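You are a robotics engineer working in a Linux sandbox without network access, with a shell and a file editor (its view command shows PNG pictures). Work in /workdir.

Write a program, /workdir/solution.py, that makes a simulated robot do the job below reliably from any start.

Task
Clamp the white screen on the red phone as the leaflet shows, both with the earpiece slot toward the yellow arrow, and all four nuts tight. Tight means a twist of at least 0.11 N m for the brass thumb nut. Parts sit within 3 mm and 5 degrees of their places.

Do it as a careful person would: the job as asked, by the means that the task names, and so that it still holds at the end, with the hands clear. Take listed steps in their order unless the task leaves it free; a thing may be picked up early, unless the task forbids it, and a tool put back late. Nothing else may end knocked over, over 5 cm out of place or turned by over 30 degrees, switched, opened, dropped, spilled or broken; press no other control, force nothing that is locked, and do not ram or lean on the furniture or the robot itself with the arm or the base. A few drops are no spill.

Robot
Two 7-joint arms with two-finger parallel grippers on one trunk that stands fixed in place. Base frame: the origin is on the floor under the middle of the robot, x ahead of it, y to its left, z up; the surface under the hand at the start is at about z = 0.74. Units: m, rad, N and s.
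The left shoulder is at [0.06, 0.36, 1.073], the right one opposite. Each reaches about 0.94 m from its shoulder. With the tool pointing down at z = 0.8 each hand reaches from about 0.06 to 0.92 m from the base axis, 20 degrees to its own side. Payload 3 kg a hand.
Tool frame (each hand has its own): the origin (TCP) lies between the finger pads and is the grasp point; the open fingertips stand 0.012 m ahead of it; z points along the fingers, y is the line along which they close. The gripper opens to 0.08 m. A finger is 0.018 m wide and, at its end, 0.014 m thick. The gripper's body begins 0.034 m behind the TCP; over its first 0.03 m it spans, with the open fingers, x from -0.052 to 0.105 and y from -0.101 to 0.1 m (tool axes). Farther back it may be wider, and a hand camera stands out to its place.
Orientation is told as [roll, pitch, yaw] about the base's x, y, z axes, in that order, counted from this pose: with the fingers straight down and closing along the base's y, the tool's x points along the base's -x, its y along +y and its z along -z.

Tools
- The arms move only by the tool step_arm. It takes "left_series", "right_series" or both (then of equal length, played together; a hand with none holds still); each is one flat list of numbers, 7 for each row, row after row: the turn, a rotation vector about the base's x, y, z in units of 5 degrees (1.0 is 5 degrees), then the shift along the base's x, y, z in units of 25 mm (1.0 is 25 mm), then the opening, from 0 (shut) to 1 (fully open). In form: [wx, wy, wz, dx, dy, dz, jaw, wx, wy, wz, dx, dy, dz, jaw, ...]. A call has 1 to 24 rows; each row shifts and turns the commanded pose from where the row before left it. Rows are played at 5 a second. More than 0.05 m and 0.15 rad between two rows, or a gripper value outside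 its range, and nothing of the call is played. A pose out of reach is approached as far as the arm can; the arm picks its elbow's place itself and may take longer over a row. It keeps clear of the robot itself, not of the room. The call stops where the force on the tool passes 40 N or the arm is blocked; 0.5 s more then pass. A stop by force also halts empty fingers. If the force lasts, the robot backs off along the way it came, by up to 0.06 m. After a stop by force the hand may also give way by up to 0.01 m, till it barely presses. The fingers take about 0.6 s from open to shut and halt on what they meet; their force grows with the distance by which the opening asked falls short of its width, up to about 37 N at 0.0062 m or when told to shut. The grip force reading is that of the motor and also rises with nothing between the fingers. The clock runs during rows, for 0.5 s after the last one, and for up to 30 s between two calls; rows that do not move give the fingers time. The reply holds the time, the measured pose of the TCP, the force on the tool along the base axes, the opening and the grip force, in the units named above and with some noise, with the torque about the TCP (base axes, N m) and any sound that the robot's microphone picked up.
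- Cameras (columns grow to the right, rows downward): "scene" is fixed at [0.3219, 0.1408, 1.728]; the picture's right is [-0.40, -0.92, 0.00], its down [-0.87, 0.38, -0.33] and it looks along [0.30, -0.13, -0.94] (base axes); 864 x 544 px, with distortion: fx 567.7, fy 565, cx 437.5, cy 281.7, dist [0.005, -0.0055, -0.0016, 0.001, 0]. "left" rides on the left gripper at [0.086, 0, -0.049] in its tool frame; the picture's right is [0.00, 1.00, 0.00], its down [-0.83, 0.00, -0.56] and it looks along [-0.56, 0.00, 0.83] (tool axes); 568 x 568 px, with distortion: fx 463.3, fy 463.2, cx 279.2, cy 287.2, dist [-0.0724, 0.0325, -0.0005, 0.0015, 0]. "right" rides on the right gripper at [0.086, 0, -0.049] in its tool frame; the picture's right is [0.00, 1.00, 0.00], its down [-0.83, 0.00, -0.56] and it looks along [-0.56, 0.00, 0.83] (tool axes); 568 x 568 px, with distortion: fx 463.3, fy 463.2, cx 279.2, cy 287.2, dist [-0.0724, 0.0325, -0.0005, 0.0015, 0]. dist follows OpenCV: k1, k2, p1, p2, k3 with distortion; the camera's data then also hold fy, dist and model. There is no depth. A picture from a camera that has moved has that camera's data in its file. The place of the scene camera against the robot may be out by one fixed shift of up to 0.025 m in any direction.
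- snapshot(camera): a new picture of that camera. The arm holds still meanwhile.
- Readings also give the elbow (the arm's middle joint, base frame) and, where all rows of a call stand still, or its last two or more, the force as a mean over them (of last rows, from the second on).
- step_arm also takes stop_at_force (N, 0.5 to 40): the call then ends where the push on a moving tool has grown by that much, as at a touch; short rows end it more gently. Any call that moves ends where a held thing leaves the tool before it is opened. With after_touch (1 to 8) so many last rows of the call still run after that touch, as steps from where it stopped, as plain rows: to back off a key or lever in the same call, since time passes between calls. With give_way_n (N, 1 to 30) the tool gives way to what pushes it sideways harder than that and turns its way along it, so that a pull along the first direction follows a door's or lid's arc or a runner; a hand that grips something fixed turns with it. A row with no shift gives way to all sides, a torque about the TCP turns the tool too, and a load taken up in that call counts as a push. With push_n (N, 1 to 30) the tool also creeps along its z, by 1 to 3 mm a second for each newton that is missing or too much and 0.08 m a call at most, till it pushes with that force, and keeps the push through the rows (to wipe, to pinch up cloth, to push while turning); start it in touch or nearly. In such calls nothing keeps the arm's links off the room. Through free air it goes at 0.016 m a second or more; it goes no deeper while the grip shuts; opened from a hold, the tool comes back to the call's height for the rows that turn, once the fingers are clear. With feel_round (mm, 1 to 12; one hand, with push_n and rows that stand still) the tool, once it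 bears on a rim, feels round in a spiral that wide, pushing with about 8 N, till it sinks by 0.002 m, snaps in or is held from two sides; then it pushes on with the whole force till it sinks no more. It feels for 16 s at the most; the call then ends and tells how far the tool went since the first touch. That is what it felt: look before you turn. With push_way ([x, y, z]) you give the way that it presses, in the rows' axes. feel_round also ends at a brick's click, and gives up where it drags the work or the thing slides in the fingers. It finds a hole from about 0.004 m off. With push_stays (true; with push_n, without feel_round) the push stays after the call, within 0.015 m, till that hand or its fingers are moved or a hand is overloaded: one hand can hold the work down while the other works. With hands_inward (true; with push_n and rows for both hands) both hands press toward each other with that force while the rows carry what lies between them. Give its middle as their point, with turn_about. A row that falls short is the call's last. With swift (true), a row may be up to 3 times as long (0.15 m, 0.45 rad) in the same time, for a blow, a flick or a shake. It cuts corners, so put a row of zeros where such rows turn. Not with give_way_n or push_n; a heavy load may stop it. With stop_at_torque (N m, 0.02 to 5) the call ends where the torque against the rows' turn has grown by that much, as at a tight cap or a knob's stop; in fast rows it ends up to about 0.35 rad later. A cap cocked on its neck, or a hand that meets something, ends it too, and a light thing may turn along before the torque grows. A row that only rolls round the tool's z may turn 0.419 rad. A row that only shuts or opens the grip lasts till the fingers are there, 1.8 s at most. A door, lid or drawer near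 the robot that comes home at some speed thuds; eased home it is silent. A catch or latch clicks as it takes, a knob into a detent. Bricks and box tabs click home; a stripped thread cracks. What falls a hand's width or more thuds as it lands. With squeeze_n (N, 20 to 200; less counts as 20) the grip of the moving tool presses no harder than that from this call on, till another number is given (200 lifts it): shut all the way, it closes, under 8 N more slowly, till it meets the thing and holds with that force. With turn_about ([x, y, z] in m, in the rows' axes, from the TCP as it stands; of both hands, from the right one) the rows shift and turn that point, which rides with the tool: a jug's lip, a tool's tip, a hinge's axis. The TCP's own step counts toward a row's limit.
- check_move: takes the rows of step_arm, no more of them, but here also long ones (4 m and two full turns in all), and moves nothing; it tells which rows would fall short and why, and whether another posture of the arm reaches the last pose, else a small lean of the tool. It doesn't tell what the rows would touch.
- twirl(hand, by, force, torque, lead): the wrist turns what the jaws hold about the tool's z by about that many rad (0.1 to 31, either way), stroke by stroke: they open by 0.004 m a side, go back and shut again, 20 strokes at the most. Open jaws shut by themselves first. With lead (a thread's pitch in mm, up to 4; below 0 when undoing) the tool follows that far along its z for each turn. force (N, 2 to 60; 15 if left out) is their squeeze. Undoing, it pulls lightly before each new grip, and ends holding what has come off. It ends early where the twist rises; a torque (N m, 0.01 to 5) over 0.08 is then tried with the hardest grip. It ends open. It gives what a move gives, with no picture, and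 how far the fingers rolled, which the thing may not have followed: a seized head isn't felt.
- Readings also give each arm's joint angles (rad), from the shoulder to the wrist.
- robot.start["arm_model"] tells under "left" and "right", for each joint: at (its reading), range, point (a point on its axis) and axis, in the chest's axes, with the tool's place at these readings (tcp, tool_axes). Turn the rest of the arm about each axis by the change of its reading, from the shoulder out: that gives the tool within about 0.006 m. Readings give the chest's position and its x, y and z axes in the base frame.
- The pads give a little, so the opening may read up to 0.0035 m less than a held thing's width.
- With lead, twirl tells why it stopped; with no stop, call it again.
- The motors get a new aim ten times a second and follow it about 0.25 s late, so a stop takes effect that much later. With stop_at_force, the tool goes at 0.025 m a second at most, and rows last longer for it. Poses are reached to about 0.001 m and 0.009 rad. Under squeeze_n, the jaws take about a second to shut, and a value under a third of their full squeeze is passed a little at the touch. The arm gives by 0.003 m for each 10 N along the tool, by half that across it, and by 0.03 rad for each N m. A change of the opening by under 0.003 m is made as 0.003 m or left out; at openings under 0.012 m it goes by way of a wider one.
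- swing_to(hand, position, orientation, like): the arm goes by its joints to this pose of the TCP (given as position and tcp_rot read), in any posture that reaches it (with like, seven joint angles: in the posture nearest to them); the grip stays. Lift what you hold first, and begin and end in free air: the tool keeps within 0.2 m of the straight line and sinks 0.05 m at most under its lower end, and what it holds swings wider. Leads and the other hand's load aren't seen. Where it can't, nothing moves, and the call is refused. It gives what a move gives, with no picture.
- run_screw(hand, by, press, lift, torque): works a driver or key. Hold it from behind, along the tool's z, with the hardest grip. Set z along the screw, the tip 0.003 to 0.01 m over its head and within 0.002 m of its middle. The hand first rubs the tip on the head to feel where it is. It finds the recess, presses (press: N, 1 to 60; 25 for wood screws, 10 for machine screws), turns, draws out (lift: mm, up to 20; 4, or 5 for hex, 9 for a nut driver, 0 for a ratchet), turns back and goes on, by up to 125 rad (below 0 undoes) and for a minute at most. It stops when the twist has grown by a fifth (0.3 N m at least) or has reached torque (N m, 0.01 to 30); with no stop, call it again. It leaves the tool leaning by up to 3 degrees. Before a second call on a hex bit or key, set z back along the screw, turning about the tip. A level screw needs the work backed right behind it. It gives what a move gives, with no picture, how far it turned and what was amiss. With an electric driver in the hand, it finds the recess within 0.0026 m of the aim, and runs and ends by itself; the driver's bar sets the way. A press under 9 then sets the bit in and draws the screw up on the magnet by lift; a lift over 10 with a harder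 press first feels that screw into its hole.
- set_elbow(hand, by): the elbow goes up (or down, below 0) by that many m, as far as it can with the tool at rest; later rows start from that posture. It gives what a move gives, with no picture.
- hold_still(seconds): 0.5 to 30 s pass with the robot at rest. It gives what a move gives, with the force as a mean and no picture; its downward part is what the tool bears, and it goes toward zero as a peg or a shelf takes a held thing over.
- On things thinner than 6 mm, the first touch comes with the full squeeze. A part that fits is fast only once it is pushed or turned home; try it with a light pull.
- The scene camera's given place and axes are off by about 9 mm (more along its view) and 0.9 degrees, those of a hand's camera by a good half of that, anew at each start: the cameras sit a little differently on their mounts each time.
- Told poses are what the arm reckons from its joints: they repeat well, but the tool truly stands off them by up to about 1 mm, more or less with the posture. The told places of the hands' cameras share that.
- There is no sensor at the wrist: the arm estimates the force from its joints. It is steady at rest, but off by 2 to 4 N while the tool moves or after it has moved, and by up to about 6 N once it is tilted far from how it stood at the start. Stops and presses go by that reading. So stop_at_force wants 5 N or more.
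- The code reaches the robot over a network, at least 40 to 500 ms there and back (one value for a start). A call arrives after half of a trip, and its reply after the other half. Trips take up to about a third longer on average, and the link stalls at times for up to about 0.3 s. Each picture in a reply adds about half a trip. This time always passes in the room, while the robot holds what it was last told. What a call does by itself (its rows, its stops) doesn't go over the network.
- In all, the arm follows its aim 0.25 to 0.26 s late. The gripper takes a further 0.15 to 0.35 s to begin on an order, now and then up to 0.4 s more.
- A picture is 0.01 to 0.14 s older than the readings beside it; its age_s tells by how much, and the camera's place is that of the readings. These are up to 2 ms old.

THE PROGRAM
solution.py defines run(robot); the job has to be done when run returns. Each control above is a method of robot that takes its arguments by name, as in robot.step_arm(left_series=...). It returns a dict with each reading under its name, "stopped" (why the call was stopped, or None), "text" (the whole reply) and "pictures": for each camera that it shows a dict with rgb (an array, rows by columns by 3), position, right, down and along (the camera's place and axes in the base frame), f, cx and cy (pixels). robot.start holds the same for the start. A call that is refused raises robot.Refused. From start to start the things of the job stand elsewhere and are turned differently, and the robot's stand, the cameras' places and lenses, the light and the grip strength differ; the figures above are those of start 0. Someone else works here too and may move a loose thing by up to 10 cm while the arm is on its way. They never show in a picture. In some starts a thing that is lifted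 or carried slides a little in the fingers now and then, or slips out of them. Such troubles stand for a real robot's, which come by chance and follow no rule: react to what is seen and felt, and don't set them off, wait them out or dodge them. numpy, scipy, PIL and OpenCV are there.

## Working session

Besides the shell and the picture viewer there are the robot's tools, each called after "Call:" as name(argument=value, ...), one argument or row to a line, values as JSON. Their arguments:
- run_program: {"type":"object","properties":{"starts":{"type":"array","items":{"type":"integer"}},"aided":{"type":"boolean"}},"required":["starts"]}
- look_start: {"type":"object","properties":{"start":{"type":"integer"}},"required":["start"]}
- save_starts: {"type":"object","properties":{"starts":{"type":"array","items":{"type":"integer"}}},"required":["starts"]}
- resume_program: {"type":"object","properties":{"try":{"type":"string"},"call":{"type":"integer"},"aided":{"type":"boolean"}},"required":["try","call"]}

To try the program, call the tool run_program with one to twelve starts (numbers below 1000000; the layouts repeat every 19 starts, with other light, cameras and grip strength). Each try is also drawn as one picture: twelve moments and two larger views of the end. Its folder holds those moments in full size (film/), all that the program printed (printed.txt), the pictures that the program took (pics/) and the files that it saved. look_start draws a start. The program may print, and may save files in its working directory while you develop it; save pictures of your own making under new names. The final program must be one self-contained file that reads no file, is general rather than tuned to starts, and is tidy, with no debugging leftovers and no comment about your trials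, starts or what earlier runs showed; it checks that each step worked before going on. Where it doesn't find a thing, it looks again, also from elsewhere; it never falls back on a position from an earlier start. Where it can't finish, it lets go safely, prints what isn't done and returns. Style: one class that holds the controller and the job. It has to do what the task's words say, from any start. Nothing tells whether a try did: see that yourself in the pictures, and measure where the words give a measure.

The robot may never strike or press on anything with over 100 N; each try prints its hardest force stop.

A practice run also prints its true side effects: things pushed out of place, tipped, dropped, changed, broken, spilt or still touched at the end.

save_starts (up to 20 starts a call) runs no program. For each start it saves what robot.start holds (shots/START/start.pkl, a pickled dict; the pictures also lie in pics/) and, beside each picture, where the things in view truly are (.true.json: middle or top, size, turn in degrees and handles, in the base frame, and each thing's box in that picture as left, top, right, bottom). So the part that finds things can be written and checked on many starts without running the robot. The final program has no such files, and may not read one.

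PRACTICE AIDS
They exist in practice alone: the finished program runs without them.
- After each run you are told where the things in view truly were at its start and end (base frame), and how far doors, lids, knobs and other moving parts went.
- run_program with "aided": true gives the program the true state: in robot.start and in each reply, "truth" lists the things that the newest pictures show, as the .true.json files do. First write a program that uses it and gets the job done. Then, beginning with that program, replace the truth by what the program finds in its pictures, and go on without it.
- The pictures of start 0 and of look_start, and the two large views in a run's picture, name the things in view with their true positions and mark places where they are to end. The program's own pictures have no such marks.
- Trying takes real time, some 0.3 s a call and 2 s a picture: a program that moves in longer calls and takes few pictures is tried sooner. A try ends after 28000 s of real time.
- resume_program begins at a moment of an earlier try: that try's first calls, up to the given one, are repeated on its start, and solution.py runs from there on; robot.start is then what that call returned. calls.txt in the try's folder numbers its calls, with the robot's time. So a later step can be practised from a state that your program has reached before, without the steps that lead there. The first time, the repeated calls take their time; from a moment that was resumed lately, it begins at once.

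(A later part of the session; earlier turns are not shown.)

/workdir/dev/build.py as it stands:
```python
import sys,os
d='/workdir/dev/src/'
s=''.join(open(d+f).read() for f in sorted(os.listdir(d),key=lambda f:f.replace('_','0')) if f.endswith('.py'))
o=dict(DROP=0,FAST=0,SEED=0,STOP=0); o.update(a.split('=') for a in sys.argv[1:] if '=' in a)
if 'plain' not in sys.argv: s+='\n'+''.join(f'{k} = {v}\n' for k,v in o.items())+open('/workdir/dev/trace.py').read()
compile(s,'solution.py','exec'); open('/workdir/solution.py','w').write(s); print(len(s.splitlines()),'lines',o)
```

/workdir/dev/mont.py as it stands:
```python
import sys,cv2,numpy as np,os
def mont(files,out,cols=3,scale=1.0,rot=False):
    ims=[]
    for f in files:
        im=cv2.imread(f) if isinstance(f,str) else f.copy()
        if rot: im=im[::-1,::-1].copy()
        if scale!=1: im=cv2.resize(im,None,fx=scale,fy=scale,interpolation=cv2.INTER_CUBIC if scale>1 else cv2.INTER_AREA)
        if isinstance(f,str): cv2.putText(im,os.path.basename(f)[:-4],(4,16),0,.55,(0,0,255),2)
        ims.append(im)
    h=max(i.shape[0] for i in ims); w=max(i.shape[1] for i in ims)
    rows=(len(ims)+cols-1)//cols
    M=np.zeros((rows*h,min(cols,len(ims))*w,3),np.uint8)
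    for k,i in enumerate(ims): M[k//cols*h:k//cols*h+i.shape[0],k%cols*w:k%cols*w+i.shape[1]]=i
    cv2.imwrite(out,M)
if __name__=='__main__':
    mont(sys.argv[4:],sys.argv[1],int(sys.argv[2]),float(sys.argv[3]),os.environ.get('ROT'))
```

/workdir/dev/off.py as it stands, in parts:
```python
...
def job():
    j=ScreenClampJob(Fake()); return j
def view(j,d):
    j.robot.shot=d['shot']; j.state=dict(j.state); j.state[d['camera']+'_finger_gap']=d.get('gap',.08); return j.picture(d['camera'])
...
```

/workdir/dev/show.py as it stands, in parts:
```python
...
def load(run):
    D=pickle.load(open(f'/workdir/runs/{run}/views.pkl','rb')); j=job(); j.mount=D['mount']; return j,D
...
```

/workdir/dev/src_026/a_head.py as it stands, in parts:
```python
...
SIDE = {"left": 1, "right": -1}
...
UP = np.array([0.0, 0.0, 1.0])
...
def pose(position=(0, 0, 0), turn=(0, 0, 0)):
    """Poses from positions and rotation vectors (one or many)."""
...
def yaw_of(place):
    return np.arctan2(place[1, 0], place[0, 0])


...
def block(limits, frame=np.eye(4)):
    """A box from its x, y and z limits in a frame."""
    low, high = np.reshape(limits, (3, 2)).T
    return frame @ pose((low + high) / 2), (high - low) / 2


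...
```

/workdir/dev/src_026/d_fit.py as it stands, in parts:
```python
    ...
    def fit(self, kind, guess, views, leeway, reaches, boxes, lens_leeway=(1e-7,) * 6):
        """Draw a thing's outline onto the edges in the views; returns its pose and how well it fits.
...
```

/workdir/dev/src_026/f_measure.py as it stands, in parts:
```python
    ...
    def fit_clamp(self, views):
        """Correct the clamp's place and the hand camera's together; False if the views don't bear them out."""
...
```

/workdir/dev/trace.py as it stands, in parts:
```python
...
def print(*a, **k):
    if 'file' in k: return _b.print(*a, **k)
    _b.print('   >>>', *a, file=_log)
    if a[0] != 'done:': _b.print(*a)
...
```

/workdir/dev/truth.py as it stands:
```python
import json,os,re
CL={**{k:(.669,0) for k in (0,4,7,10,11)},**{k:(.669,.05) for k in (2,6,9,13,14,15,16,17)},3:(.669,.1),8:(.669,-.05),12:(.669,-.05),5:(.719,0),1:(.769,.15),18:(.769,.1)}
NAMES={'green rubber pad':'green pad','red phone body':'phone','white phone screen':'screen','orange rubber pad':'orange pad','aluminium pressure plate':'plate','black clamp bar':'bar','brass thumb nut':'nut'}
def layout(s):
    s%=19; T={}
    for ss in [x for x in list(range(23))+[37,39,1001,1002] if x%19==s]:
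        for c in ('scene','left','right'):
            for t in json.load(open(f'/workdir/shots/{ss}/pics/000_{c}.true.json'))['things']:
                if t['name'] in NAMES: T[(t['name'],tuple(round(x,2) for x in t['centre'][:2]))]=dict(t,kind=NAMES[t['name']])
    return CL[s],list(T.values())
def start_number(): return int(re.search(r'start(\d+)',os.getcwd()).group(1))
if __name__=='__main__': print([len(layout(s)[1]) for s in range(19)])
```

View /workdir/dev/m2.png

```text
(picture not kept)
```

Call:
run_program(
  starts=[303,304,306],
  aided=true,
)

```text
start 303: the program ran to its end; ended at 1707 s after 541 calls; force stops 0; side effects: none; picture: runs/027_start303/film.png
truly, at the start (base frame, m): green rubber pad middle [0.759, 0.305, 0.756], turned -90.0 degrees; red phone body middle [0.659, -0.105, 0.758], turned -90.0 degrees; white phone screen middle [0.659, 0.305, 0.756], turned -90.0 degrees; orange rubber pad middle [0.759, -0.105, 0.756], turned -90.0 degrees; aluminium pressure plate middle [0.859, 0.305, 0.758], turned -90.0 degrees; black clamp bar middle [0.867, -0.199, 0.75], turned -94.0 degrees; black clamp bar middle [0.862, -0.064, 0.75], turned 170.0 degrees; brass thumb nut middle [0.66, 0.139, 0.753], turned 39.0 degrees; brass thumb nut middle [0.605, 0.049, 0.753], turned -133.0 degrees; brass thumb nut middle [0.558, 0.101, 0.747], turned 62.0 degrees; brass thumb nut middle [0.602, -0.161, 0.753], turned 111.0 degrees; black barrel plug middle [0.558, -0.404, 0.745], turned -90.0 degrees; black lead middle [0.452, -0.43, 0.742]; blue screen clamp middle [0.769, 0.1, 0.777], turned -90.0 degrees
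truly, at the end (base frame, m): green rubber pad middle [0.767, 0.1, 0.762], turned -90.0 degrees; red phone body middle [0.767, 0.1, 0.769], turned -90.0 degrees; orange rubber pad middle [0.767, 0.099, 0.777], turned -90.0 degrees; aluminium pressure plate middle [0.767, 0.1, 0.784], turned 90.0 degrees; black clamp bar middle [0.766, 0.135, 0.792], turned -91.0 degrees; black clamp bar middle [0.766, 0.063, 0.792], turned 89.0 degrees; brass thumb nut middle [0.809, 0.135, 0.804], turned 57.0 degrees; brass thumb nut middle [0.808, 0.063, 0.804], turned -89.0 degrees; brass thumb nut middle [0.725, 0.136, 0.804], turned 114.0 degrees; brass thumb nut middle [0.724, 0.064, 0.804], turned -127.0 degrees; blue lead middle [0.452, -0.546, 0.742]; red lead middle [0.452, -0.662, 0.742]; blue wide plug middle [0.558, -0.572, 0.744], turned -90.0 degrees; red slim plug middle [0.557, -0.636, 0.744], turned -90.0 degrees; blue slim plug middle [0.557, -0.52, 0.744], turned -90.0 degrees; red wide plug middle [0.558, -0.688, 0.744], turned -90.0 degrees
the bar is not in its seat
the nut slipped out
end t 1706.6 cpu 91

start 304: the program ran to its end; ended at 1587 s after 438 calls; force stops 0; side effects: none; picture: runs/027_start304/film.png
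truly, at the start (base frame, m): green rubber pad middle [0.659, 0.205, 0.756], turned -90.0 degrees; red phone body middle [0.559, -0.205, 0.758], turned -90.0 degrees; white phone screen middle [0.559, 0.205, 0.756], turned -90.0 degrees; orange rubber pad middle [0.659, -0.205, 0.756], turned -90.0 degrees; aluminium pressure plate middle [0.759, 0.205, 0.758], turned -90.0 degrees; black clamp bar middle [0.761, -0.175, 0.75], turned -90.0 degrees; black clamp bar middle [0.753, -0.326, 0.75], turned -38.0 degrees; brass thumb nut middle [0.571, 0.083, 0.753], turned 161.0 degrees; brass thumb nut middle [0.568, 0.01, 0.753], turned -2.0 degrees; brass thumb nut middle [0.522, -0.012, 0.753], turned 63.0 degrees; brass thumb nut middle [0.763, -0.123, 0.753], turned -165.0 degrees; blue screen clamp middle [0.669, 0.0, 0.777], turned -90.0 degrees; grey work board middle [0.759, 0.0, 0.747], turned -90.0 degrees
truly, at the end (base frame, m): green rubber pad middle [0.668, -0.001, 0.762], turned -90.0 degrees; red phone body middle [0.668, -0.001, 0.769], turned -90.0 degrees; orange rubber pad middle [0.668, 0.0, 0.777], turned -90.0 degrees; aluminium pressure plate middle [0.669, -0.001, 0.784], turned -90.0 degrees; black clamp bar middle [0.668, -0.038, 0.792], turned -90.0 degrees; black clamp bar middle [0.668, 0.034, 0.792], turned -90.0 degrees; brass thumb nut middle [0.626, -0.037, 0.804], turned 144.0 degrees; brass thumb nut middle [0.71, 0.035, 0.804], turned 10.0 degrees; brass thumb nut middle [0.626, 0.035, 0.804], turned 10.0 degrees; brass thumb nut middle [0.71, -0.037, 0.804], turned -171.0 degrees; blue slim plug middle [0.457, -0.62, 0.744], turned -90.0 degrees; black barrel plug middle [0.458, -0.556, 0.745], turned -90.0 degrees; blue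 wide plug middle [0.458, -0.672, 0.744], turned -90.0 degrees; blue lead middle [0.353, -0.646, 0.742]; black barrel plug middle [0.458, -0.504, 0.745], turned -90.0 degrees; black lead middle [0.352, -0.53, 0.742]
the plate slipped out
the plate slipped out
end t 1586.6 cpu 92

start 306: the program ran to its end; ended at 1660 s after 474 calls; force stops 0; side effects: none; picture: runs/027_start306/film.png
truly, at the start (base frame, m): green rubber pad middle [0.659, 0.255, 0.756], turned -90.0 degrees; red phone body middle [0.559, -0.155, 0.758], turned -90.0 degrees; white phone screen middle [0.559, 0.255, 0.756], turned -90.0 degrees; orange rubber pad middle [0.659, -0.155, 0.756], turned -90.0 degrees; aluminium pressure plate middle [0.759, 0.255, 0.758], turned -90.0 degrees; black clamp bar middle [0.684, -0.274, 0.75], turned -90.0 degrees; black clamp bar middle [0.489, -0.224, 0.748], turned 12.0 degrees; brass thumb nut middle [0.773, 0.093, 0.753], turned 6.0 degrees; brass thumb nut middle [0.486, 0.042, 0.75], turned 80.0 degrees; brass thumb nut middle [0.556, 0.087, 0.753], turned -108.0 degrees; brass thumb nut middle [0.79, -0.236, 0.754], turned -140.0 degrees; blue screen clamp middle [0.669, 0.05, 0.777], turned -90.0 degrees; grey work board middle [0.759, 0.05, 0.747], turned -90.0 degrees; leaflet middle [0.918, 0.05, 0.879], turned -90.0 degrees; black barrel plug middle [0.458, -0.454, 0.745], turned -90.0 degrees
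truly, at the end (base frame, m): green rubber pad middle [0.667, 0.051, 0.762], turned -89.0 degrees; red phone body middle [0.667, 0.051, 0.769], turned -89.0 degrees; orange rubber pad middle [0.667, 0.051, 0.777], turned -89.0 degrees; aluminium pressure plate middle [0.667, 0.05, 0.784], turned -89.0 degrees; black clamp bar middle [0.665, 0.086, 0.792], turned -89.0 degrees; black clamp bar middle [0.667, 0.014, 0.792], turned -89.0 degrees; brass thumb nut middle [0.708, 0.087, 0.804], turned 10.0 degrees; brass thumb nut middle [0.709, 0.015, 0.804], turned -123.0 degrees; brass thumb nut middle [0.625, 0.014, 0.804], turned -130.0 degrees; brass thumb nut middle [0.624, 0.086, 0.804], turned 149.0 degrees; blue wide plug middle [0.458, -0.622, 0.744], turned -90.0 degrees; blue slim plug middle [0.457, -0.57, 0.744], turned -90.0 degrees; blue lead middle [0.353, -0.596, 0.742]; red slim plug middle [0.457, -0.686, 0.744], turned -90.0 degrees; black barrel plug middle [0.458, -0.506, 0.745], turned -90.0 degrees; red lead middle [0.352, -0.712, 0.742]
end t 1660.3 cpu 81
```

```bash
cd /workdir && cat dev/off.py | head -40; cat dev/resume.py; grep -n -E "follow_clamp|not in its|PLAY|RAISED" runs/027_start303/trace.txt runs/027_start306/trace.txt runs/027_start304/trace.txt | cut -c1-260
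```

```text
import pickle,sys,os,time
sys.path.insert(0,'/workdir/dev')
from mont import mont
import truth
def source():
    d='/workdir/dev/src/'
    return ''.join(open(d+f).read() for f in sorted(os.listdir(d),key=lambda f:f.replace('_','0')) if f.endswith('.py'))
exec(compile(source(),'job','exec'))
np.set_printoptions(precision=4,suppress=True,linewidth=170)
class Fake:
    def __init__(s): s.start=pickle.load(open('/workdir/shots/0/start.pkl','rb'))
    def snapshot(s,camera): return {'pictures':{camera:s.shot}}
def job():
    j=ScreenClampJob(Fake()); return j
def view(j,d):
    j.robot.shot=d['shot']; j.state=dict(j.state); j.state[d['camera']+'_finger_gap']=d.get('gap',.08); return j.picture(d['camera'])
def draw(j,v,kind,T,boxes=[],half=None,im=None,col=(0,0,255),size=300):
    f=j.edges(v,kind,T,.001,boxes); u,w=j.pixels(v,f.points[f.weight>0])
    im=v.shot['rgb'][:,:,::-1].copy()
    cu,cw=(u.min()+u.max())/2,(w.min()+w.max())/2; half=half or max(np.ptp(u),np.ptp(w))/2+15
    s=size/2/half; M=np.array([[s,0,size/2-s*cu],[0,s,size/2-s*cw]])
    im=cv2.warpAffine(im,M,(size,size),flags=cv2.INTER_CUBIC)
    for a,b in zip(u,w): cv2.circle(im,(int(round((s*a+M[0,2])*8)),int(round((s*b+M[1,2])*8))),8,col,-1,cv2.LINE_AA,3)
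    return im
def ortho(j,v,T,hx,hy,z,res):
    X,Y=np.meshgrid(np.arange(-hx,hx,res),np.arange(hy,-hy,-res))
    u,w=j.pixels(v,carried(T,np.stack([X,Y,0*X+z],-1)))
    return cv2.remap(v.shot['rgb'],u,w,cv2.INTER_CUBIC)[:,:,::-1].copy()
"""python3 dev/resume.py RUN CALL EXPFILE : solution.py = traced source + state before that call + experiment(j)"""
import sys,os,pickle,base64,subprocess
import numpy as np
run,call,exp=sys.argv[1],int(sys.argv[2]),sys.argv[3]
subprocess.run(['python3','/workdir/dev/build.py',*sys.argv[4:]])
D=pickle.load(open(f'/workdir/runs/{run}/views.pkl','rb'))
calls=[l.split() for l in open(f'/workdir/runs/{run}/calls.txt') if l[0].isdigit()]
n=sum(1 for c in calls if c[-1]=='snapshot' and int(c[0])<=call)-1
v=D['views'][n]; print('view',n,v['camera'],v['t'],'call',calls[call-1])
def L(x):
    if isinstance(x,np.ndarray): return ('A',x.tolist())
    if isinstance(x,dict): return {k:L(y) for k,y in x.items()}
    if isinstance(x,(list,tuple)): return [L(y) for y in x]
    return x.item() if isinstance(x,np.generic) else x
cf={w['camera']:w['clamp'] for w in D['views'][:n+1] if w['camera']!='scene'}
hand=[w['camera'] for w in D['views'][:n+1] if w['camera']!='scene'][-1]
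S=L(dict(mount=D['mount'],clamp=cf[hand],clamp_for=cf,lens=v['lens'],parts=v['parts'],rests=v['rests'],nudge=v['nudge'],hand=hand))
open('/workdir/solution.py','a').write(f'''
_S = {S!r}
def _U(x):
    if isinstance(x, tuple): return np.array(x[1])
    if isinstance(x, dict): return {{k: _U(y) for k, y in x.items()}}
    return [_U(y) for y in x] if isinstance(x, list) else x
{open(exp).read()}
def run(robot):
    S = _U(_S); shot = dict(right=(1, 0, 0), down=(0, 1, 0), along=(0, 0, 1), position=(0, 0, 0))
    spy = _Spy(robot); spy.start = {{**robot.start, 'pictures': dict(left=shot, right=shot)}}
    j = ScreenClampJob(spy); vars(j).update(S); j.parts = [SimpleNamespace(**p) for p in S['parts']]
    j.gap = {{h: float(robot.start[h + '_finger_gap']) for h in SIDE}}
    try: experiment(j)
    except Exception: _tb.print_exc(file=_log); raise
    finally: _pk.dump(dict(views=_views, fits=_shots, mount=j.mount), open('views.pkl', 'wb'))
''')
runs/027_start303/trace.txt:150:  496.0      PLAY {'push_n': 6, 'feel_round': 3} stopped in row 3 (right hand): it sank and bears again, or is held from two sides; the commanded pose is now the measured one right tool [35.7, -47.7, 62.1] yaw-90.0 z[-0.0, 0.3, 
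runs/027_start303/trace.txt:154:  505.3        fit follow_clamp clamp moved [ 0.3 -0.3 -0. ] [0.  0.  0.1] sup 0.60 pic 56
runs/027_start303/trace.txt:155:  505.3      follow_clamp -> [0.0, 0.0, 0.0] yaw0.0 
runs/027_start303/trace.txt:158:   >>> the bar is not in its seat
runs/027_start303/trace.txt:212: 1066.5    carry_out RAISED RuntimeError('the nut slipped out') left tool [160.8, -84.3, 39.7] yaw-122.0  gap 0.0 F[-0.3, -0.8, -0.3] the held thing left the tool
runs/027_start303/trace.txt:218: 1087.3      fit follow_clamp clamp moved [ 0.5 -1.7 -0. ] [-0.  -0.  -0.3] sup 0.58 pic 79
runs/027_start303/trace.txt:219: 1087.3    follow_clamp -> [0.5, -1.7, -0.0] yaw-0.3 
runs/027_start303/trace.txt:252: 1530.5    fit follow_clamp clamp moved [ 0.3 -0.8  0. ] [ 0.  -0.   0.1] sup 0.62 pic 89
runs/027_start303/trace.txt:253: 1530.5  follow_clamp -> [0.5, -1.7, -0.0] yaw-0.3 
runs/027_start306/trace.txt:132:  417.1      PLAY {'push_n': 6, 'feel_round': 3} stopped in row 3 (right hand): it sank and bears again, or is held from two sides; the commanded pose is now the measured one right tool [35.8, 0.2, 56.0] yaw-89.8 z[-0.01, 0.04, 
runs/027_start306/trace.txt:210: 1275.5      PLAY {'push_n': 6, 'feel_round': 3} stopped in row 3 (left hand): it sank and bears again, or is held from two sides; the commanded pose is now the measured one left tool [-36.6, 39.2, 72.7] yaw-90.5  gap 0.0215 F[1
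runs/027_start306/trace.txt:218: 1494.2    fit follow_clamp clamp moved [-0.3 -2.  -0. ] [-0.  0.  1.] sup 0.55 pic 76
runs/027_start306/trace.txt:219: 1494.2  follow_clamp -> [-0.3, -2.0, -0.0] yaw1.0 
runs/027_start304/trace.txt:90:  331.0    carry_out RAISED RuntimeError('the plate slipped out') left tool [-243.9, -51.6, 40.3] yaw-179.9 z[0.17, -0.0, -0.99] gap 0.0 F[-1.2, -0.6, 0.2] the held thing left the tool
runs/027_start304/trace.txt:102:  371.4    carry_out RAISED RuntimeError('the plate slipped out') left tool [-0.4, -3.0, 88.6] yaw179.8  gap 0.0049 F[-0.9, 0.2, 0.2] the held thing left the tool
runs/027_start304/trace.txt:107:  401.4      fit follow_clamp clamp moved [-0.1  0.1  0. ] [0. 0. 0.] sup 0.63 pic 46
runs/027_start304/trace.txt:108:  401.4    follow_clamp -> [0.0, 0.0, 0.0] yaw0.0 
runs/027_start304/trace.txt:203: 1409.5    fit follow_clamp clamp moved [ 0.5 -0.8 -0. ] [-0. -0. -0.] sup 0.64 pic 74
runs/027_start304/trace.txt:204: 1409.5  follow_clamp -> [0.0, 0.0, 0.0] yaw0.0 
```

```bash
cd /workdir && for s in 303 304 306; do echo $s; awk '{printf "%s:%d%s ", $1, $2, ($4=="twirl"?"T":($4=="snapshot"?"p":""))}' runs/026_start$s/calls.txt | tr ' ' '\n' | grep -E "T|p" | tr '\n' ' '; echo; done
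```

```text
303
3:6p 5:12p 7:16p 9:19p 11:22p 14:27p 16:34p 22:52p 24:56p 26:58p 28:64p 31:71p 33:83p 35:86p 37:93p 39:97p 41:100p 43:103p 45:107p 47:109p 51:128p 53:130p 55:136p 57:139p 59:142p 61:146p 63:155p 73:172p 83:185p 85:189p 94:207p 101:217p 103:220p 114:238p 121:247p 123:250p 134:268p 144:281p 147:288p 157:310p 164:320p 166:323p 168:331p 176:347p 186:359p 190:374p 201:392p 208:402p 210:408p 221:427p 232:447p 234:450p 236:453p 238:454p 240:457p 244:486p 253:500p 263:513p 265:518p 267:521p 269:525p 280:542p 287:559T 288:629T 290:693T 291:755T 293:786T 295:788p 297:792p 299:795p 301:799p 309:814p 316:840T 321:906T 325:971T 330:979T 331:998T 336:1074T 341:1091T 343:1092p 345:1095p 347:1098p 349:1100p 351:1103p 353:1110p 355:1113p 357:1117p 368:1136p 372:1158T 373:1220T 374:1284T 375:1358T 376:1429T 378:1430p 380:1434p 382:1437p 384:1440p 392:1454p 399:1471T 400:1541T 402:1608T 408:1666T 410:1668p 412:1670p 414:1674p 420:1699T 424:1721T 429:1739T 433:1757T 438:1775T 446:1797T 450:1815T 454:1832T 
304
3:6p 5:13p 7:17p 9:20p 11:24p 14:29p 16:35p 22:52p 24:56p 26:59p 28:62p 30:65p 32:72p 36:91p 38:94p 40:105p 42:108p 44:112p 46:115p 48:118p 50:121p 54:137p 56:140p 58:146p 60:150p 62:152p 64:156p 66:164p 77:181p 84:191p 86:194p 97:211p 107:224p 109:227p 118:242p 124:250p 128:261p 139:278p 146:287p 150:298p 156:313p 163:323p 165:326p 167:333p 178:353p 186:363p 190:376p 201:394p 209:405p 211:409p 222:426p 232:439p 234:444p 236:447p 238:451p 248:467p 255:492T 256:561T 258:643T 259:719T 262:734T 264:735p 266:741p 268:744p 270:749p 281:765p 287:790T 288:861T 290:933T 292:960T 294:961p 296:966p 298:969p 300:976p 310:992p 317:1017T 318:1087T 320:1160T 322:1187T 324:1188p 326:1192p 328:1195p 330:1203p 339:1217p 346:1241T 347:1312T 349:1383T 351:1413T 353:1414p 355:1417p 357:1420p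 364:1442T 368:1460T 373:1479T 381:1501T 385:1519T 390:1538T 398:1560T 402:1578T 
306
3:6p 5:11p 7:15p 9:18p 11:21p 13:24p 15:30p 21:47p 23:50p 25:53p 27:56p 29:60p 31:66p 35:83p 37:86p 39:101p 41:103p 43:115p 45:118p 47:121p 49:124p 53:136p 55:139p 57:146p 59:148p 61:153p 63:156p 65:160p 76:176p 83:185p 85:188p 93:201p 103:213p 105:215p 114:229p 121:237p 123:240p 134:256p 144:266p 146:269p 156:286p 163:295p 165:298p 167:305p 175:320p 185:332p 189:344p 200:360p 210:372p 212:377p 221:392p 230:411p 240:422p 248:434p 250:437p 252:440p 254:441p 256:444p 258:454p 260:457p 262:460p 273:477p 278:499T 283:574T 289:653T 291:680T 293:681p 295:685p 297:688p 300:698p 311:716p 318:727p 320:730p 322:735p 330:748p 337:771T 339:845T 345:918T 350:978T 352:979p 354:983p 356:986p 358:992p 369:1008p 376:1032T 378:1095T 383:1178T 388:1249T 394:1280T 396:1280p 400:1292p 402:1294p 404:1298p 410:1309p 412:1312p 414:1315p 416:1318p 418:1322p 420:1325p 428:1338p 435:1348p 437:1351p 439:1356p 450:1372p 453:1393T 454:1464T 456:1538T 462:1569T 464:1570p 466:1572p 468:1575p 472:1594T 476:1611T 480:1629T 484:1646T 489:1665T 497:1686T 501:1704T 509:1726T 
```

```bash
cd /workdir && grep -E "twirl ->|======== nut|lower ->.*" runs/027_start303/trace.txt | sed -n '/======== nut/,$p' | cut -c1-235 | sed 's/  */ /g' | head -60
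```

```text
 566.4 advance ======== nut [0, 1, 2, 3]
 585.8 lower -> -1.0 left tool [-1.6, -211.4, 9.5] yaw-157.5 gap 0.0372 F[0.4, -1.3, 1.2] 
 604.6 lower -> -0.0 left tool [-36.2, -42.0, 73.3] yaw-90.1 gap 0.0232 F[-0.3, 0.6, 3.0] TOUCH
 614.7 twirl -> (3, 0.06, 15) (3.002, False) strokes 2 j7 -2.381 left tool [-36.1, -42.0, 72.8] yaw98.2 gap 0.0365 F[0.4, 0.3, 1.0] 
 687.1 twirl -> (22, 0.06, 15) (16.755, False) strokes None j7 -2.389 left tool [-35.9, -42.9, 70.4] yaw97.8 gap 0.0369 F[0.2, -0.7, 0.3] 
 758.8 twirl -> (22, 0.06, 15) (16.755, False) strokes None j7 -2.398 left tool [-35.3, -43.2, 69.4] yaw97.0 gap 0.035 F[-0.4, 0.1, 0.7] 
 787.8 twirl -> (22, 0.06, 15) (1.117, True) strokes 3 j7 -0.808 left tool [-35.5, -42.7, 67.5] yaw-162.5 gap 0.0369 F[0.1, 0.3, 0.6] TWIST
 788.8 advance ======== nut [1, 2, 3]
 809.0 lower -> -0.4 left tool [50.8, -164.2, 15.9] yaw-142.3 gap 0.038 F[0.3, -1.2, 0.5] 
 824.6 lower -> -0.1 left tool [35.9, 41.7, 72.8] yaw-89.9 z[0.0, 0.03, -1.0] gap 0.0228 F[2.9, 0.0, 0.2] TOUCH
 835.3 twirl -> (3, 0.06, 15) (3.002, False) strokes 2 j7 -2.522 left tool [35.7, 41.3, 72.1] yaw98.2 z[0.0, 0.03, -1.0] gap 0.0357 F[1.4, -0.6, 1.0] 
 906.9 twirl -> (22, 0.06, 15) (16.581, False) strokes None j7 -2.381 left tool [36.2, 40.6, 70.9] yaw106.8 z[0.01, 0.03, -1.0] gap 0.035 F[0.0, -0.5, 0.7] 
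 982.7 twirl -> (22, 0.06, 15) (13.456, False) strokes None j7 -2.232 left tool [36.0, 40.8, 69.8] yaw116.5 gap 0.0369 F[0.0, -0.1, -0.3] 
 1034.6 twirl -> (22, 0.06, 15) (5.044, True) strokes 5 j7 1.339 left tool [36.5, 40.2, 67.0] yaw-33.1 z[0.01, 0.02, -1.0] gap 0.0365 F[-0.2, -1.0, -0.3] TWIST
 1036.2 advance ======== nut [2, 3]
 1057.0 lower -> -0.9 left tool [259.8, -167.8, 15.5] yaw172.4 gap 0.0372 F[0.7, -0.8, 1.9] 
 1087.3 advance ======== nut [2, 3]
 1098.5 lower -> -0.2 left tool [186.9, -106.0, 16.2] yaw179.8 gap 0.0376 F[-0.1, -1.2, 1.8] 
 1116.0 lower -> -0.1 left tool [36.2, -43.9, 74.8] yaw-89.8 gap 0.0217 F[0.4, -0.8, 0.0] TOUCH
 1126.6 twirl -> (3, 0.06, 15) (3.002, False) strokes 2 j7 -2.311 left tool [36.3, -44.0, 74.4] yaw98.3 gap 0.035 F[0.5, -0.4, 1.5] 
 1199.5 twirl -> (22, 0.06, 15) (16.755, False) strokes None j7 -2.334 left tool [36.0, -42.9, 71.6] yaw98.0 gap 0.035 F[-0.5, -0.1, 0.0] 
 1277.0 twirl -> (22, 0.06, 15) (16.755, False) strokes None j7 -2.337 left tool [35.9, -44.5, 69.1] yaw97.5 gap 0.0369 F[0.2, -0.3, -0.3] 
 1302.9 twirl -> (22, 0.06, 15) (1.623, True) strokes 3 j7 -0.96 left tool [36.0, -44.2, 69.5] yaw-176.6 gap 0.0369 F[0.4, 0.0, 1.2] TWIST
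 1304.0 advance ======== nut [3]
 1321.0 lower -> -0.4 left tool [-29.6, -115.6, 15.9] yaw-127.3 gap 0.0616 F[-0.8, -0.6, 1.7] 
 1336.2 lower -> -0.4 left tool [-35.4, 40.8, 72.6] yaw-90.2 gap 0.0217 F[0.5, -0.5, 2.5] TOUCH
 1346.2 twirl -> (3, 0.06, 15) (3.002, False) strokes 2 j7 -2.545 left tool [-35.8, 40.6, 72.3] yaw98.2 gap 0.035 F[-0.3, -0.9, 0.7] 
 1418.6 twirl -> (22, 0.06, 15) (16.581, False) strokes None j7 -2.402 left tool [-35.0, 40.4, 70.5] yaw107.0 gap 0.035 F[0.5, -0.8, -0.9] 
 1485.0 twirl -> (22, 0.06, 15) (13.614, False) strokes None j7 -2.409 left tool [-35.9, 39.2, 68.3] yaw106.5 gap 0.0369 F[-0.2, -0.9, -0.5] 
 1523.9 twirl -> (22, 0.06, 15) (4.276, True) strokes 4 j7 -1.173 left tool [-35.0, 40.2, 67.0] yaw-178.3 gap 0.0369 F[0.8, -0.1, 1.4] TWIST
 1536.2 lower -> -0.2 left tool [-35.2, -43.2, 66.3] yaw-90.1 gap 0.0357 F[0.9, -0.6, 1.8] 
 1553.5 twirl -> (8, 0.2, 60) (0.035, True) strokes 2 j7 0.169 left tool [-35.8, -43.7, 67.3] yaw-98.8 gap 0.0361 F[0.7, -1.0, 0.3] TWIST
 1559.1 lower -> -0.7 left tool [37.3, 39.6, 65.8] yaw-90.5 gap 0.0361 F[0.3, -0.2, 1.5] 
 1573.5 twirl -> (8, 0.2, 60) (0.209, True) strokes 2 j7 0.028 left tool [37.0, 40.0, 66.8] yaw-110.5 gap 0.0369 F[0.2, 0.7, 0.6] TWIST
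 1579.0 lower -> -0.3 left tool [36.5, -44.0, 66.2] yaw-90.3 gap 0.0369 F[0.7, 0.2, 2.4] 
 1591.8 twirl -> (8, 0.2, 60) (0.209, True) strokes 2 j7 0.188 left tool [36.2, -44.0, 66.1] yaw-103.7 gap 0.0346 F[1.0, -0.6, 1.0] TWIST
 1597.5 lower -> 0.3 left tool [-34.8, 40.9, 66.8] yaw-90.0 gap 0.0346 F[-0.2, -0.2, 1.3] 
 1611.2 twirl -> (8, 0.2, 60) (0.035, True) strokes 2 j7 0.127 left tool [-35.2, 40.0, 66.5] yaw-99.3 gap 0.0346 F[-0.4, -0.9, -0.5] TWIST
 1616.6 lower -> -0.1 left tool [-35.7, -44.1, 66.4] yaw-90.4 gap 0.0346 F[-0.1, 0.1, 1.4] 
 1633.4 twirl -> (8, 0.2, 60) (0.035, True) strokes 2 j7 0.3 left tool [-35.7, -43.8, 66.8] yaw-90.5 gap 0.0357 F[0.9, 0.1, 0.6] TWIST
 1638.9 lower -> -0.2 left tool [36.1, 40.4, 66.3] yaw-90.4 gap 0.0357 F[1.3, -0.6, 1.9] 
 1657.6 twirl -> (8, 0.2, 60) (0.314, True) strokes 2 j7 0.0 left tool [36.9, 39.9, 66.5] yaw-112.3 gap 0.0369 F[0.2, -0.7, 0.3] TWIST
 1663.1 lower -> -0.0 left tool [36.1, -44.4, 66.5] yaw-90.4 gap 0.0369 F[-1.6, 0.3, 1.9] 
 1680.3 twirl -> (8, 0.2, 60) (0.209, True) strokes 2 j7 0.18 left tool [36.3, -43.6, 66.1] yaw-104.4 gap 0.0369 F[-0.6, -0.2, -0.3] TWIST
 1685.8 lower -> -0.1 left tool [-35.4, 40.3, 66.4] yaw-90.5 gap 0.0369 F[0.5, 0.4, 1.8] 
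 1698.5 twirl -> (8, 0.2, 60) (0.035, True) strokes 2 j7 0.113 left tool [-35.3, 40.1, 66.5] yaw-100.2 gap 0.0357 F[-0.1, -0.4, 0.6] TWIST
```

```bash
cd /workdir && cat > dev/t23.py <<'E'
# plain runs: the clamp's pose in each hand picture that shows it (camera corrected on the first five views of each hand)
exec(open('/workdir/dev/off.py').read())
import glob,json
CL={**dict.fromkeys((0,4,7,10,11),(.669,0)),**dict.fromkeys((2,6,9,13,14,15,16,17),(.669,.05)),3:(.669,.1),8:(.669,-.05),12:(.669,-.05),5:(.719,0),1:(.769,.15),18:(.769,.1)}
def shot(p):
    d=json.load(open(p[:-4]+'.json')); d['rgb']=cv2.imread(p)[:,:,::-1]; return {k:np.array(v) if isinstance(v,list) else v for k,v in d.items()}
run=sys.argv[1]; s=int(run.split('start')[-1]); j=job(); C=pose((*CL[s%19],.746),-np.pi/2*UP); j.clamp=C
P=[p for p in sorted(glob.glob(f'/workdir/runs/{run}/pics/*_left.png')+glob.glob(f'/workdir/runs/{run}/pics/*_right.png'))]
V=[];seen=set()
for p in P:
    n,cam=os.path.basename(p)[:-4].split('_'); d=shot(p); key=(cam,tuple(d['position']))
    if int(n)==0 or key in seen: continue
    seen.add(key); v=view(j,dict(shot=d,camera=cam)); v.n=int(n); V.append(v)
for cam in SIDE:
    j.hand=cam; j.clamp=C; print(cam,j.fit_clamp([v for v in V if v.camera==cam and v.n<30][:5]),j.clamp[:3,3])
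for v in V:
    if v.n<int(sys.argv[2]): continue
    C=j.clamp_for[v.camera]
    f=[j.fit('clamp',C@pose((a,b,0),t*UP),[v],(1e-5,1e-5,.1,.01,.01,1e-6),(.006,.004,.003,.002,.001,.001),[block((-.062,.062,-.029,.029,0,.043),C)]) for a,b,t in ((0,0,0),(0,-.007,-.06),(0,-.004,0),(0,0,.05))]
    T,sup=max(f,key=lambda x:x[1]); L=np.linalg.inv(C)@T
    if sup>.4: print(v.n,v.camera[0],np.round(L[:2,3]*1000,1),'%.1f'%np.degrees(yaw_of(L)),'%.2f'%sup,end=' | ')
print()
E
python3 dev/t23.py 026_start303 200 & python3 dev/t23.py 026_start306 200 > /tmp/b.txt; wait; cat /tmp/b.txt
```

```text
left True [0.7684 0.0999 0.746 ]
left True [0.6688 0.0513 0.746 ]
right True [0.6661 0.0521 0.746 ]
218 l [-0.3  0.2] 0.0 0.53 | 234 r [0.5 0.2] -0.1 0.45 | 245 r [0.  0.5] 0.0 0.41 | 257 r [ 0.1 -0.3] 0.1 0.46 | 267 r [-0.1 -0.3] 0.0 0.44 | 277 r [ 2.8 -7.6] -4.1 0.46 | 288 r [ 3.  -3.9] -2.1 0.42 | 290 r [ 6.4 -4.5] -2.2 0.46 | 296 r [ 10.5 -12.7] -2.3 0.70 | 337 r [ 7.9 -4.4] -1.9 0.61 | 340 r [ 3.9 -5.8] -1.7 0.54 | 354 r [ 7.6 -7.7] -1.5 0.41 | 362 r [ 4.2 -5.6] -1.8 0.47 | 364 r [ 5.6 -3.9] -1.9 0.47 | 366 r [ 4.7 -5.6] -1.8 0.48 | 404 r [ 5.4 -5.4] -2.0 0.52 | 406 r [ 0.6 -2.8] -2.1 0.48 | 417 r [ 2.8 -4.8] -2.1 0.40 | 452 l [ 2.9 -5.4] -2.3 0.43 | 454 l [ 2.7 -5.3] -2.5 0.47 | 462 l [ 3.6 -5.4] -2.5 0.43 | 467 l [ 5.1 -5.6] -2.5 0.44 | 471 l [ 3.1 -6.5] -2.4 0.61 | 481 l [ 4.5 -5.5] -2.4 0.46 | 488 l [ 4.9 -5.5] -2.4 0.59 | 490 l [ 4.8 -5.3] -2.5 0.55 | 492 l [ 4.4 -5.7] -2.5 0.61 | 519 l [ 3.3 -5. ] -2.4 0.43 | 523 l [ 3.8 -5.5] -2.4 0.48 | Traceback (most recent call last):
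  File "/workdir/dev/t23.py", line 15, in <module>
    j.hand=cam; j.clamp=C; print(cam,j.fit_clamp([v for v in V if v.camera==cam and v.n<30][:5]),j.clamp[:3,3])
                                     ~~~~~~~~~~~^^^^^^^^^^^^^^^^^^^^^^^^^^^^^^^^^^^^^^^^^^^^^^^^
  File "job", line 990, in fit_clamp
  File "job", line 662, in fit
IndexError: list index out of range
```

```bash
cd /workdir && ls runs/026_start306/pics/*.png | xargs -n1 basename | tr '\n' ' '; echo; sed -n 210,262p runs/026_start306/calls.txt | tr '\n' ';'; sed -i 's/v.n<30\]\[:5\]/v.n<36][:5]/' dev/t23.py; python3 dev/t23.py 026_start303 200
```

```text
000_left.png 000_right.png 000_scene.png 004_scene.png 007_left.png 009_left.png 012_left.png 014_left.png 017_left.png 020_left.png 028_right.png 031_right.png 034_right.png 036_right.png 039_right.png 042_right.png 048_right.png 050_right.png 053_right.png 055_right.png 058_right.png 060_right.png 062_right.png 065_right.png 071_left.png 073_left.png 076_left.png 078_left.png 080_left.png 083_left.png 085_left.png 098_left.png 105_left.png 108_left.png 117_left.png 128_left.png 130_left.png 140_left.png 148_left.png 150_left.png 162_left.png 173_left.png 175_left.png 186_left.png 194_left.png 196_left.png 198_left.png 207_left.png 218_left.png 223_right.png 234_right.png 245_right.png 247_right.png 257_right.png 267_right.png 277_right.png 286_right.png 288_right.png 290_right.png 292_right.png 294_right.png 296_right.png 299_right.png 301_right.png 312_right.png 335_right.png 337_right.png 340_right.png 343_right.png 354_right.png 362_right.png 364_right.png 366_right.png 374_right.png 400_right.png 402_right.png 404_right.png 406_right.png 417_right.png 448_right.png 452_left.png 454_left.png 456_left.png 462_left.png 464_left.png 467_left.png 469_left.png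 471_left.png 473_left.png 481_left.png 488_left.png 490_left.png 492_left.png 503_left.png 519_left.png 521_left.png 523_left.png 
210 372.3 s snapshot;211 377.7 s step_arm;212 377.8 s snapshot;213 378.6 s step_arm;214 383.6 s step_arm;215 384.6 s step_arm;216 385.5 s step_arm;217 386.7 s step_arm;218 387.5 s step_arm;219 391.7 s step_arm;220 392.8 s step_arm;221 392.9 s snapshot;222 394.0 s step_arm;223 395.0 s step_arm;224 396.0 s step_arm;225 397.0 s step_arm;226 397.9 s step_arm;227 399.3 s step_arm;228 410.5 s step_arm;229 411.3 s step_arm;230 411.4 s snapshot;231 412.7 s step_arm;232 413.5 s step_arm;233 414.4 s step_arm;234 415.4 s step_arm;235 416.4 s step_arm;236 417.4 s step_arm;237 418.5 s step_arm;238 421.7 s step_arm;239 422.5 s step_arm;240 422.6 s snapshot;241 423.7 s step_arm;242 424.5 s step_arm;243 425.8 s step_arm;244 431.3 s step_arm;245 432.7 s step_arm;246 434.0 s step_arm;247 434.8 s step_arm;248 434.9 s snapshot;249 437.3 s step_arm;250 437.4 s snapshot;251 440.2 s step_arm;252 440.3 s snapshot;253 441.6 s step_arm;254 441.6 s snapshot;255 444.4 s step_arm;256 444.5 s snapshot;257 454.4 s step_arm;258 454.5 s snapshot;259 457.3 s step_arm;260 457.4 s snapshot;261 460.5 s step_arm;262 460.5 s snapshot;left True [0.7684 0.0999 0.746 ]
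right True [0.7698 0.0996 0.746 ]
220 l [-0.1  0.2] 0.0 0.59 | 237 r [0.8 0.1] 0.0 0.54 | 244 r [0.8 0.5] 0.0 0.46 | 247 r [ 0.1 -8.2] -0.3 0.63 | 258 r [ 1.2 -0.6] 0.0 0.47 | 270 r [ 0.9 -0.5] 0.0 0.41 | 272 r [0.4 0. ] 0.0 0.48 | 275 r [-1.4 -0. ] 0.0 0.42 | 277 r [ 0.6 -0.3] 0.0 0.48 | 279 r [ 0.9 -0.5] 0.1 0.41 | 284 l [-0.5  0.4] 0.1 0.44 | 293 l [-0.2  0.4] -0.0 0.51 | 304 l [-0.2  0.7] -0.0 0.42 | 306 l [0.7 0.6] -0.1 0.58 | 308 l [1.1 0.2] -0.1 0.46 | 322 l [-0.4 -0. ] -0.0 0.42 | 343 l [ 1.4 -0.4] -0.1 0.43 | 346 l [1.3 0.4] 0.2 0.60 | 348 l [1.3 0.3] 0.1 0.46 | 356 l [-1.1 -1. ] 0.1 0.40 | 394 l [ 2.1 -8.3] -3.8 0.50 | 396 l [ 2.1 -8.5] -3.8 0.54 | 400 l [ 1.6 -8.2] -3.9 0.42 | 402 l [ 2.5 -9.9] -3.8 0.45 | 420 l [ 2.2 -8.7] -3.8 0.41 | 433 l [ 2.1 -8.5] -4.0 0.41 | 435 l [ 2.4 -9. ] -4.0 0.49 | 437 l [ 2.7 -8.6] -3.9 0.50 | 439 l [ 2.6 -8.5] -3.9 0.52 | 447 l [ 1.5 -9.1] -3.8 0.44 | 469 l [ 2.5 -6.9] -3.8 0.49 | 
```

```bash
cd /workdir && python3 - <<'E'
import glob,os,json
for s,a,b in ((303,300,412),(304,0,0)):
    P=[p for p in sorted(glob.glob(f'runs/026_start{s}/pics/*.png')) if '000_' not in p]
    C=[l.split() for l in open(f'runs/026_start{s}/calls.txt')]
    S=[c for c in C if c[-1]=='snapshot']; print(len(P),len(S))
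    m={c[0]:p for c,p in zip(S,P)}
    for c in C:
        if a<=int(c[0])<=b: print(c[0],c[1],{'step_arm':'','twirl':'TW','snapshot':''}[c[-1]]+(os.path.basename(m[c[0]])[:3] if c[0] in m else ''),end='; ')
    print()
E
```

```text
84 84
300 799.5 ; 301 799.8 348; 302 800.8 ; 303 805.9 ; 304 807.0 ; 305 808.5 ; 306 809.4 ; 307 812.2 ; 308 813.8 ; 309 814.0 356; 310 815.0 ; 311 816.1 ; 312 817.2 ; 313 818.3 ; 314 819.4 ; 315 821.5 ; 316 840.5 TW; 317 841.5 ; 318 842.6 ; 319 843.8 ; 320 844.8 ; 321 906.6 TW; 322 908.9 ; 323 910.0 ; 324 911.2 ; 325 971.7 TW; 326 974.0 ; 327 975.1 ; 328 976.2 ; 329 977.3 ; 330 979.8 TW; 331 998.4 TW; 332 1000.0 ; 333 1002.1 ; 334 1003.2 ; 335 1004.3 ; 336 1074.5 TW; 337 1075.6 ; 338 1076.7 ; 339 1077.8 ; 340 1078.9 ; 341 1091.1 TW; 342 1092.2 ; 343 1092.3 394; 344 1095.0 ; 345 1095.2 396; 346 1098.2 ; 347 1098.3 398; 348 1100.0 ; 349 1100.2 400; 350 1103.4 ; 351 1103.6 402; 352 1110.0 ; 353 1110.2 404; 354 1113.2 ; 355 1113.4 406; 356 1117.4 ; 357 1117.6 408; 358 1118.6 ; 359 1123.7 ; 360 1124.8 ; 361 1125.9 ; 362 1127.0 ; 363 1128.1 ; 364 1129.6 ; 365 1130.5 ; 366 1134.4 ; 367 1135.8 ; 368 1136.0 420; 369 1137.1 ; 370 1138.2 ; 371 1140.4 ; 372 1158.6 TW; 373 1220.3 TW; 374 1284.0 TW; 375 1358.2 TW; 376 1429.1 TW; 377 1430.0 ; 378 1430.2 433; 379 1433.8 ; 380 1434.0 435; 381 1437.0 ; 382 1437.2 437; 383 1440.3 ; 384 1440.5 439; 385 1441.5 ; 386 1446.6 ; 387 1447.7 ; 388 1449.6 ; 389 1450.5 ; 390 1452.5 ; 391 1453.9 ; 392 1454.1 447; 393 1455.1 ; 394 1456.2 ; 395 1457.3 ; 396 1458.4 ; 397 1459.5 ; 398 1461.7 ; 399 1471.1 TW; 400 1541.3 TW; 401 1543.6 ; 402 1608.8 TW; 403 1611.1 ; 404 1612.2 ; 405 1613.3 ; 406 1614.4 ; 407 1615.5 ; 408 1666.9 TW; 409 1667.8 ; 410 1668.0 467; 411 1670.6 ; 412 1670.8 469; 
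74 74
```

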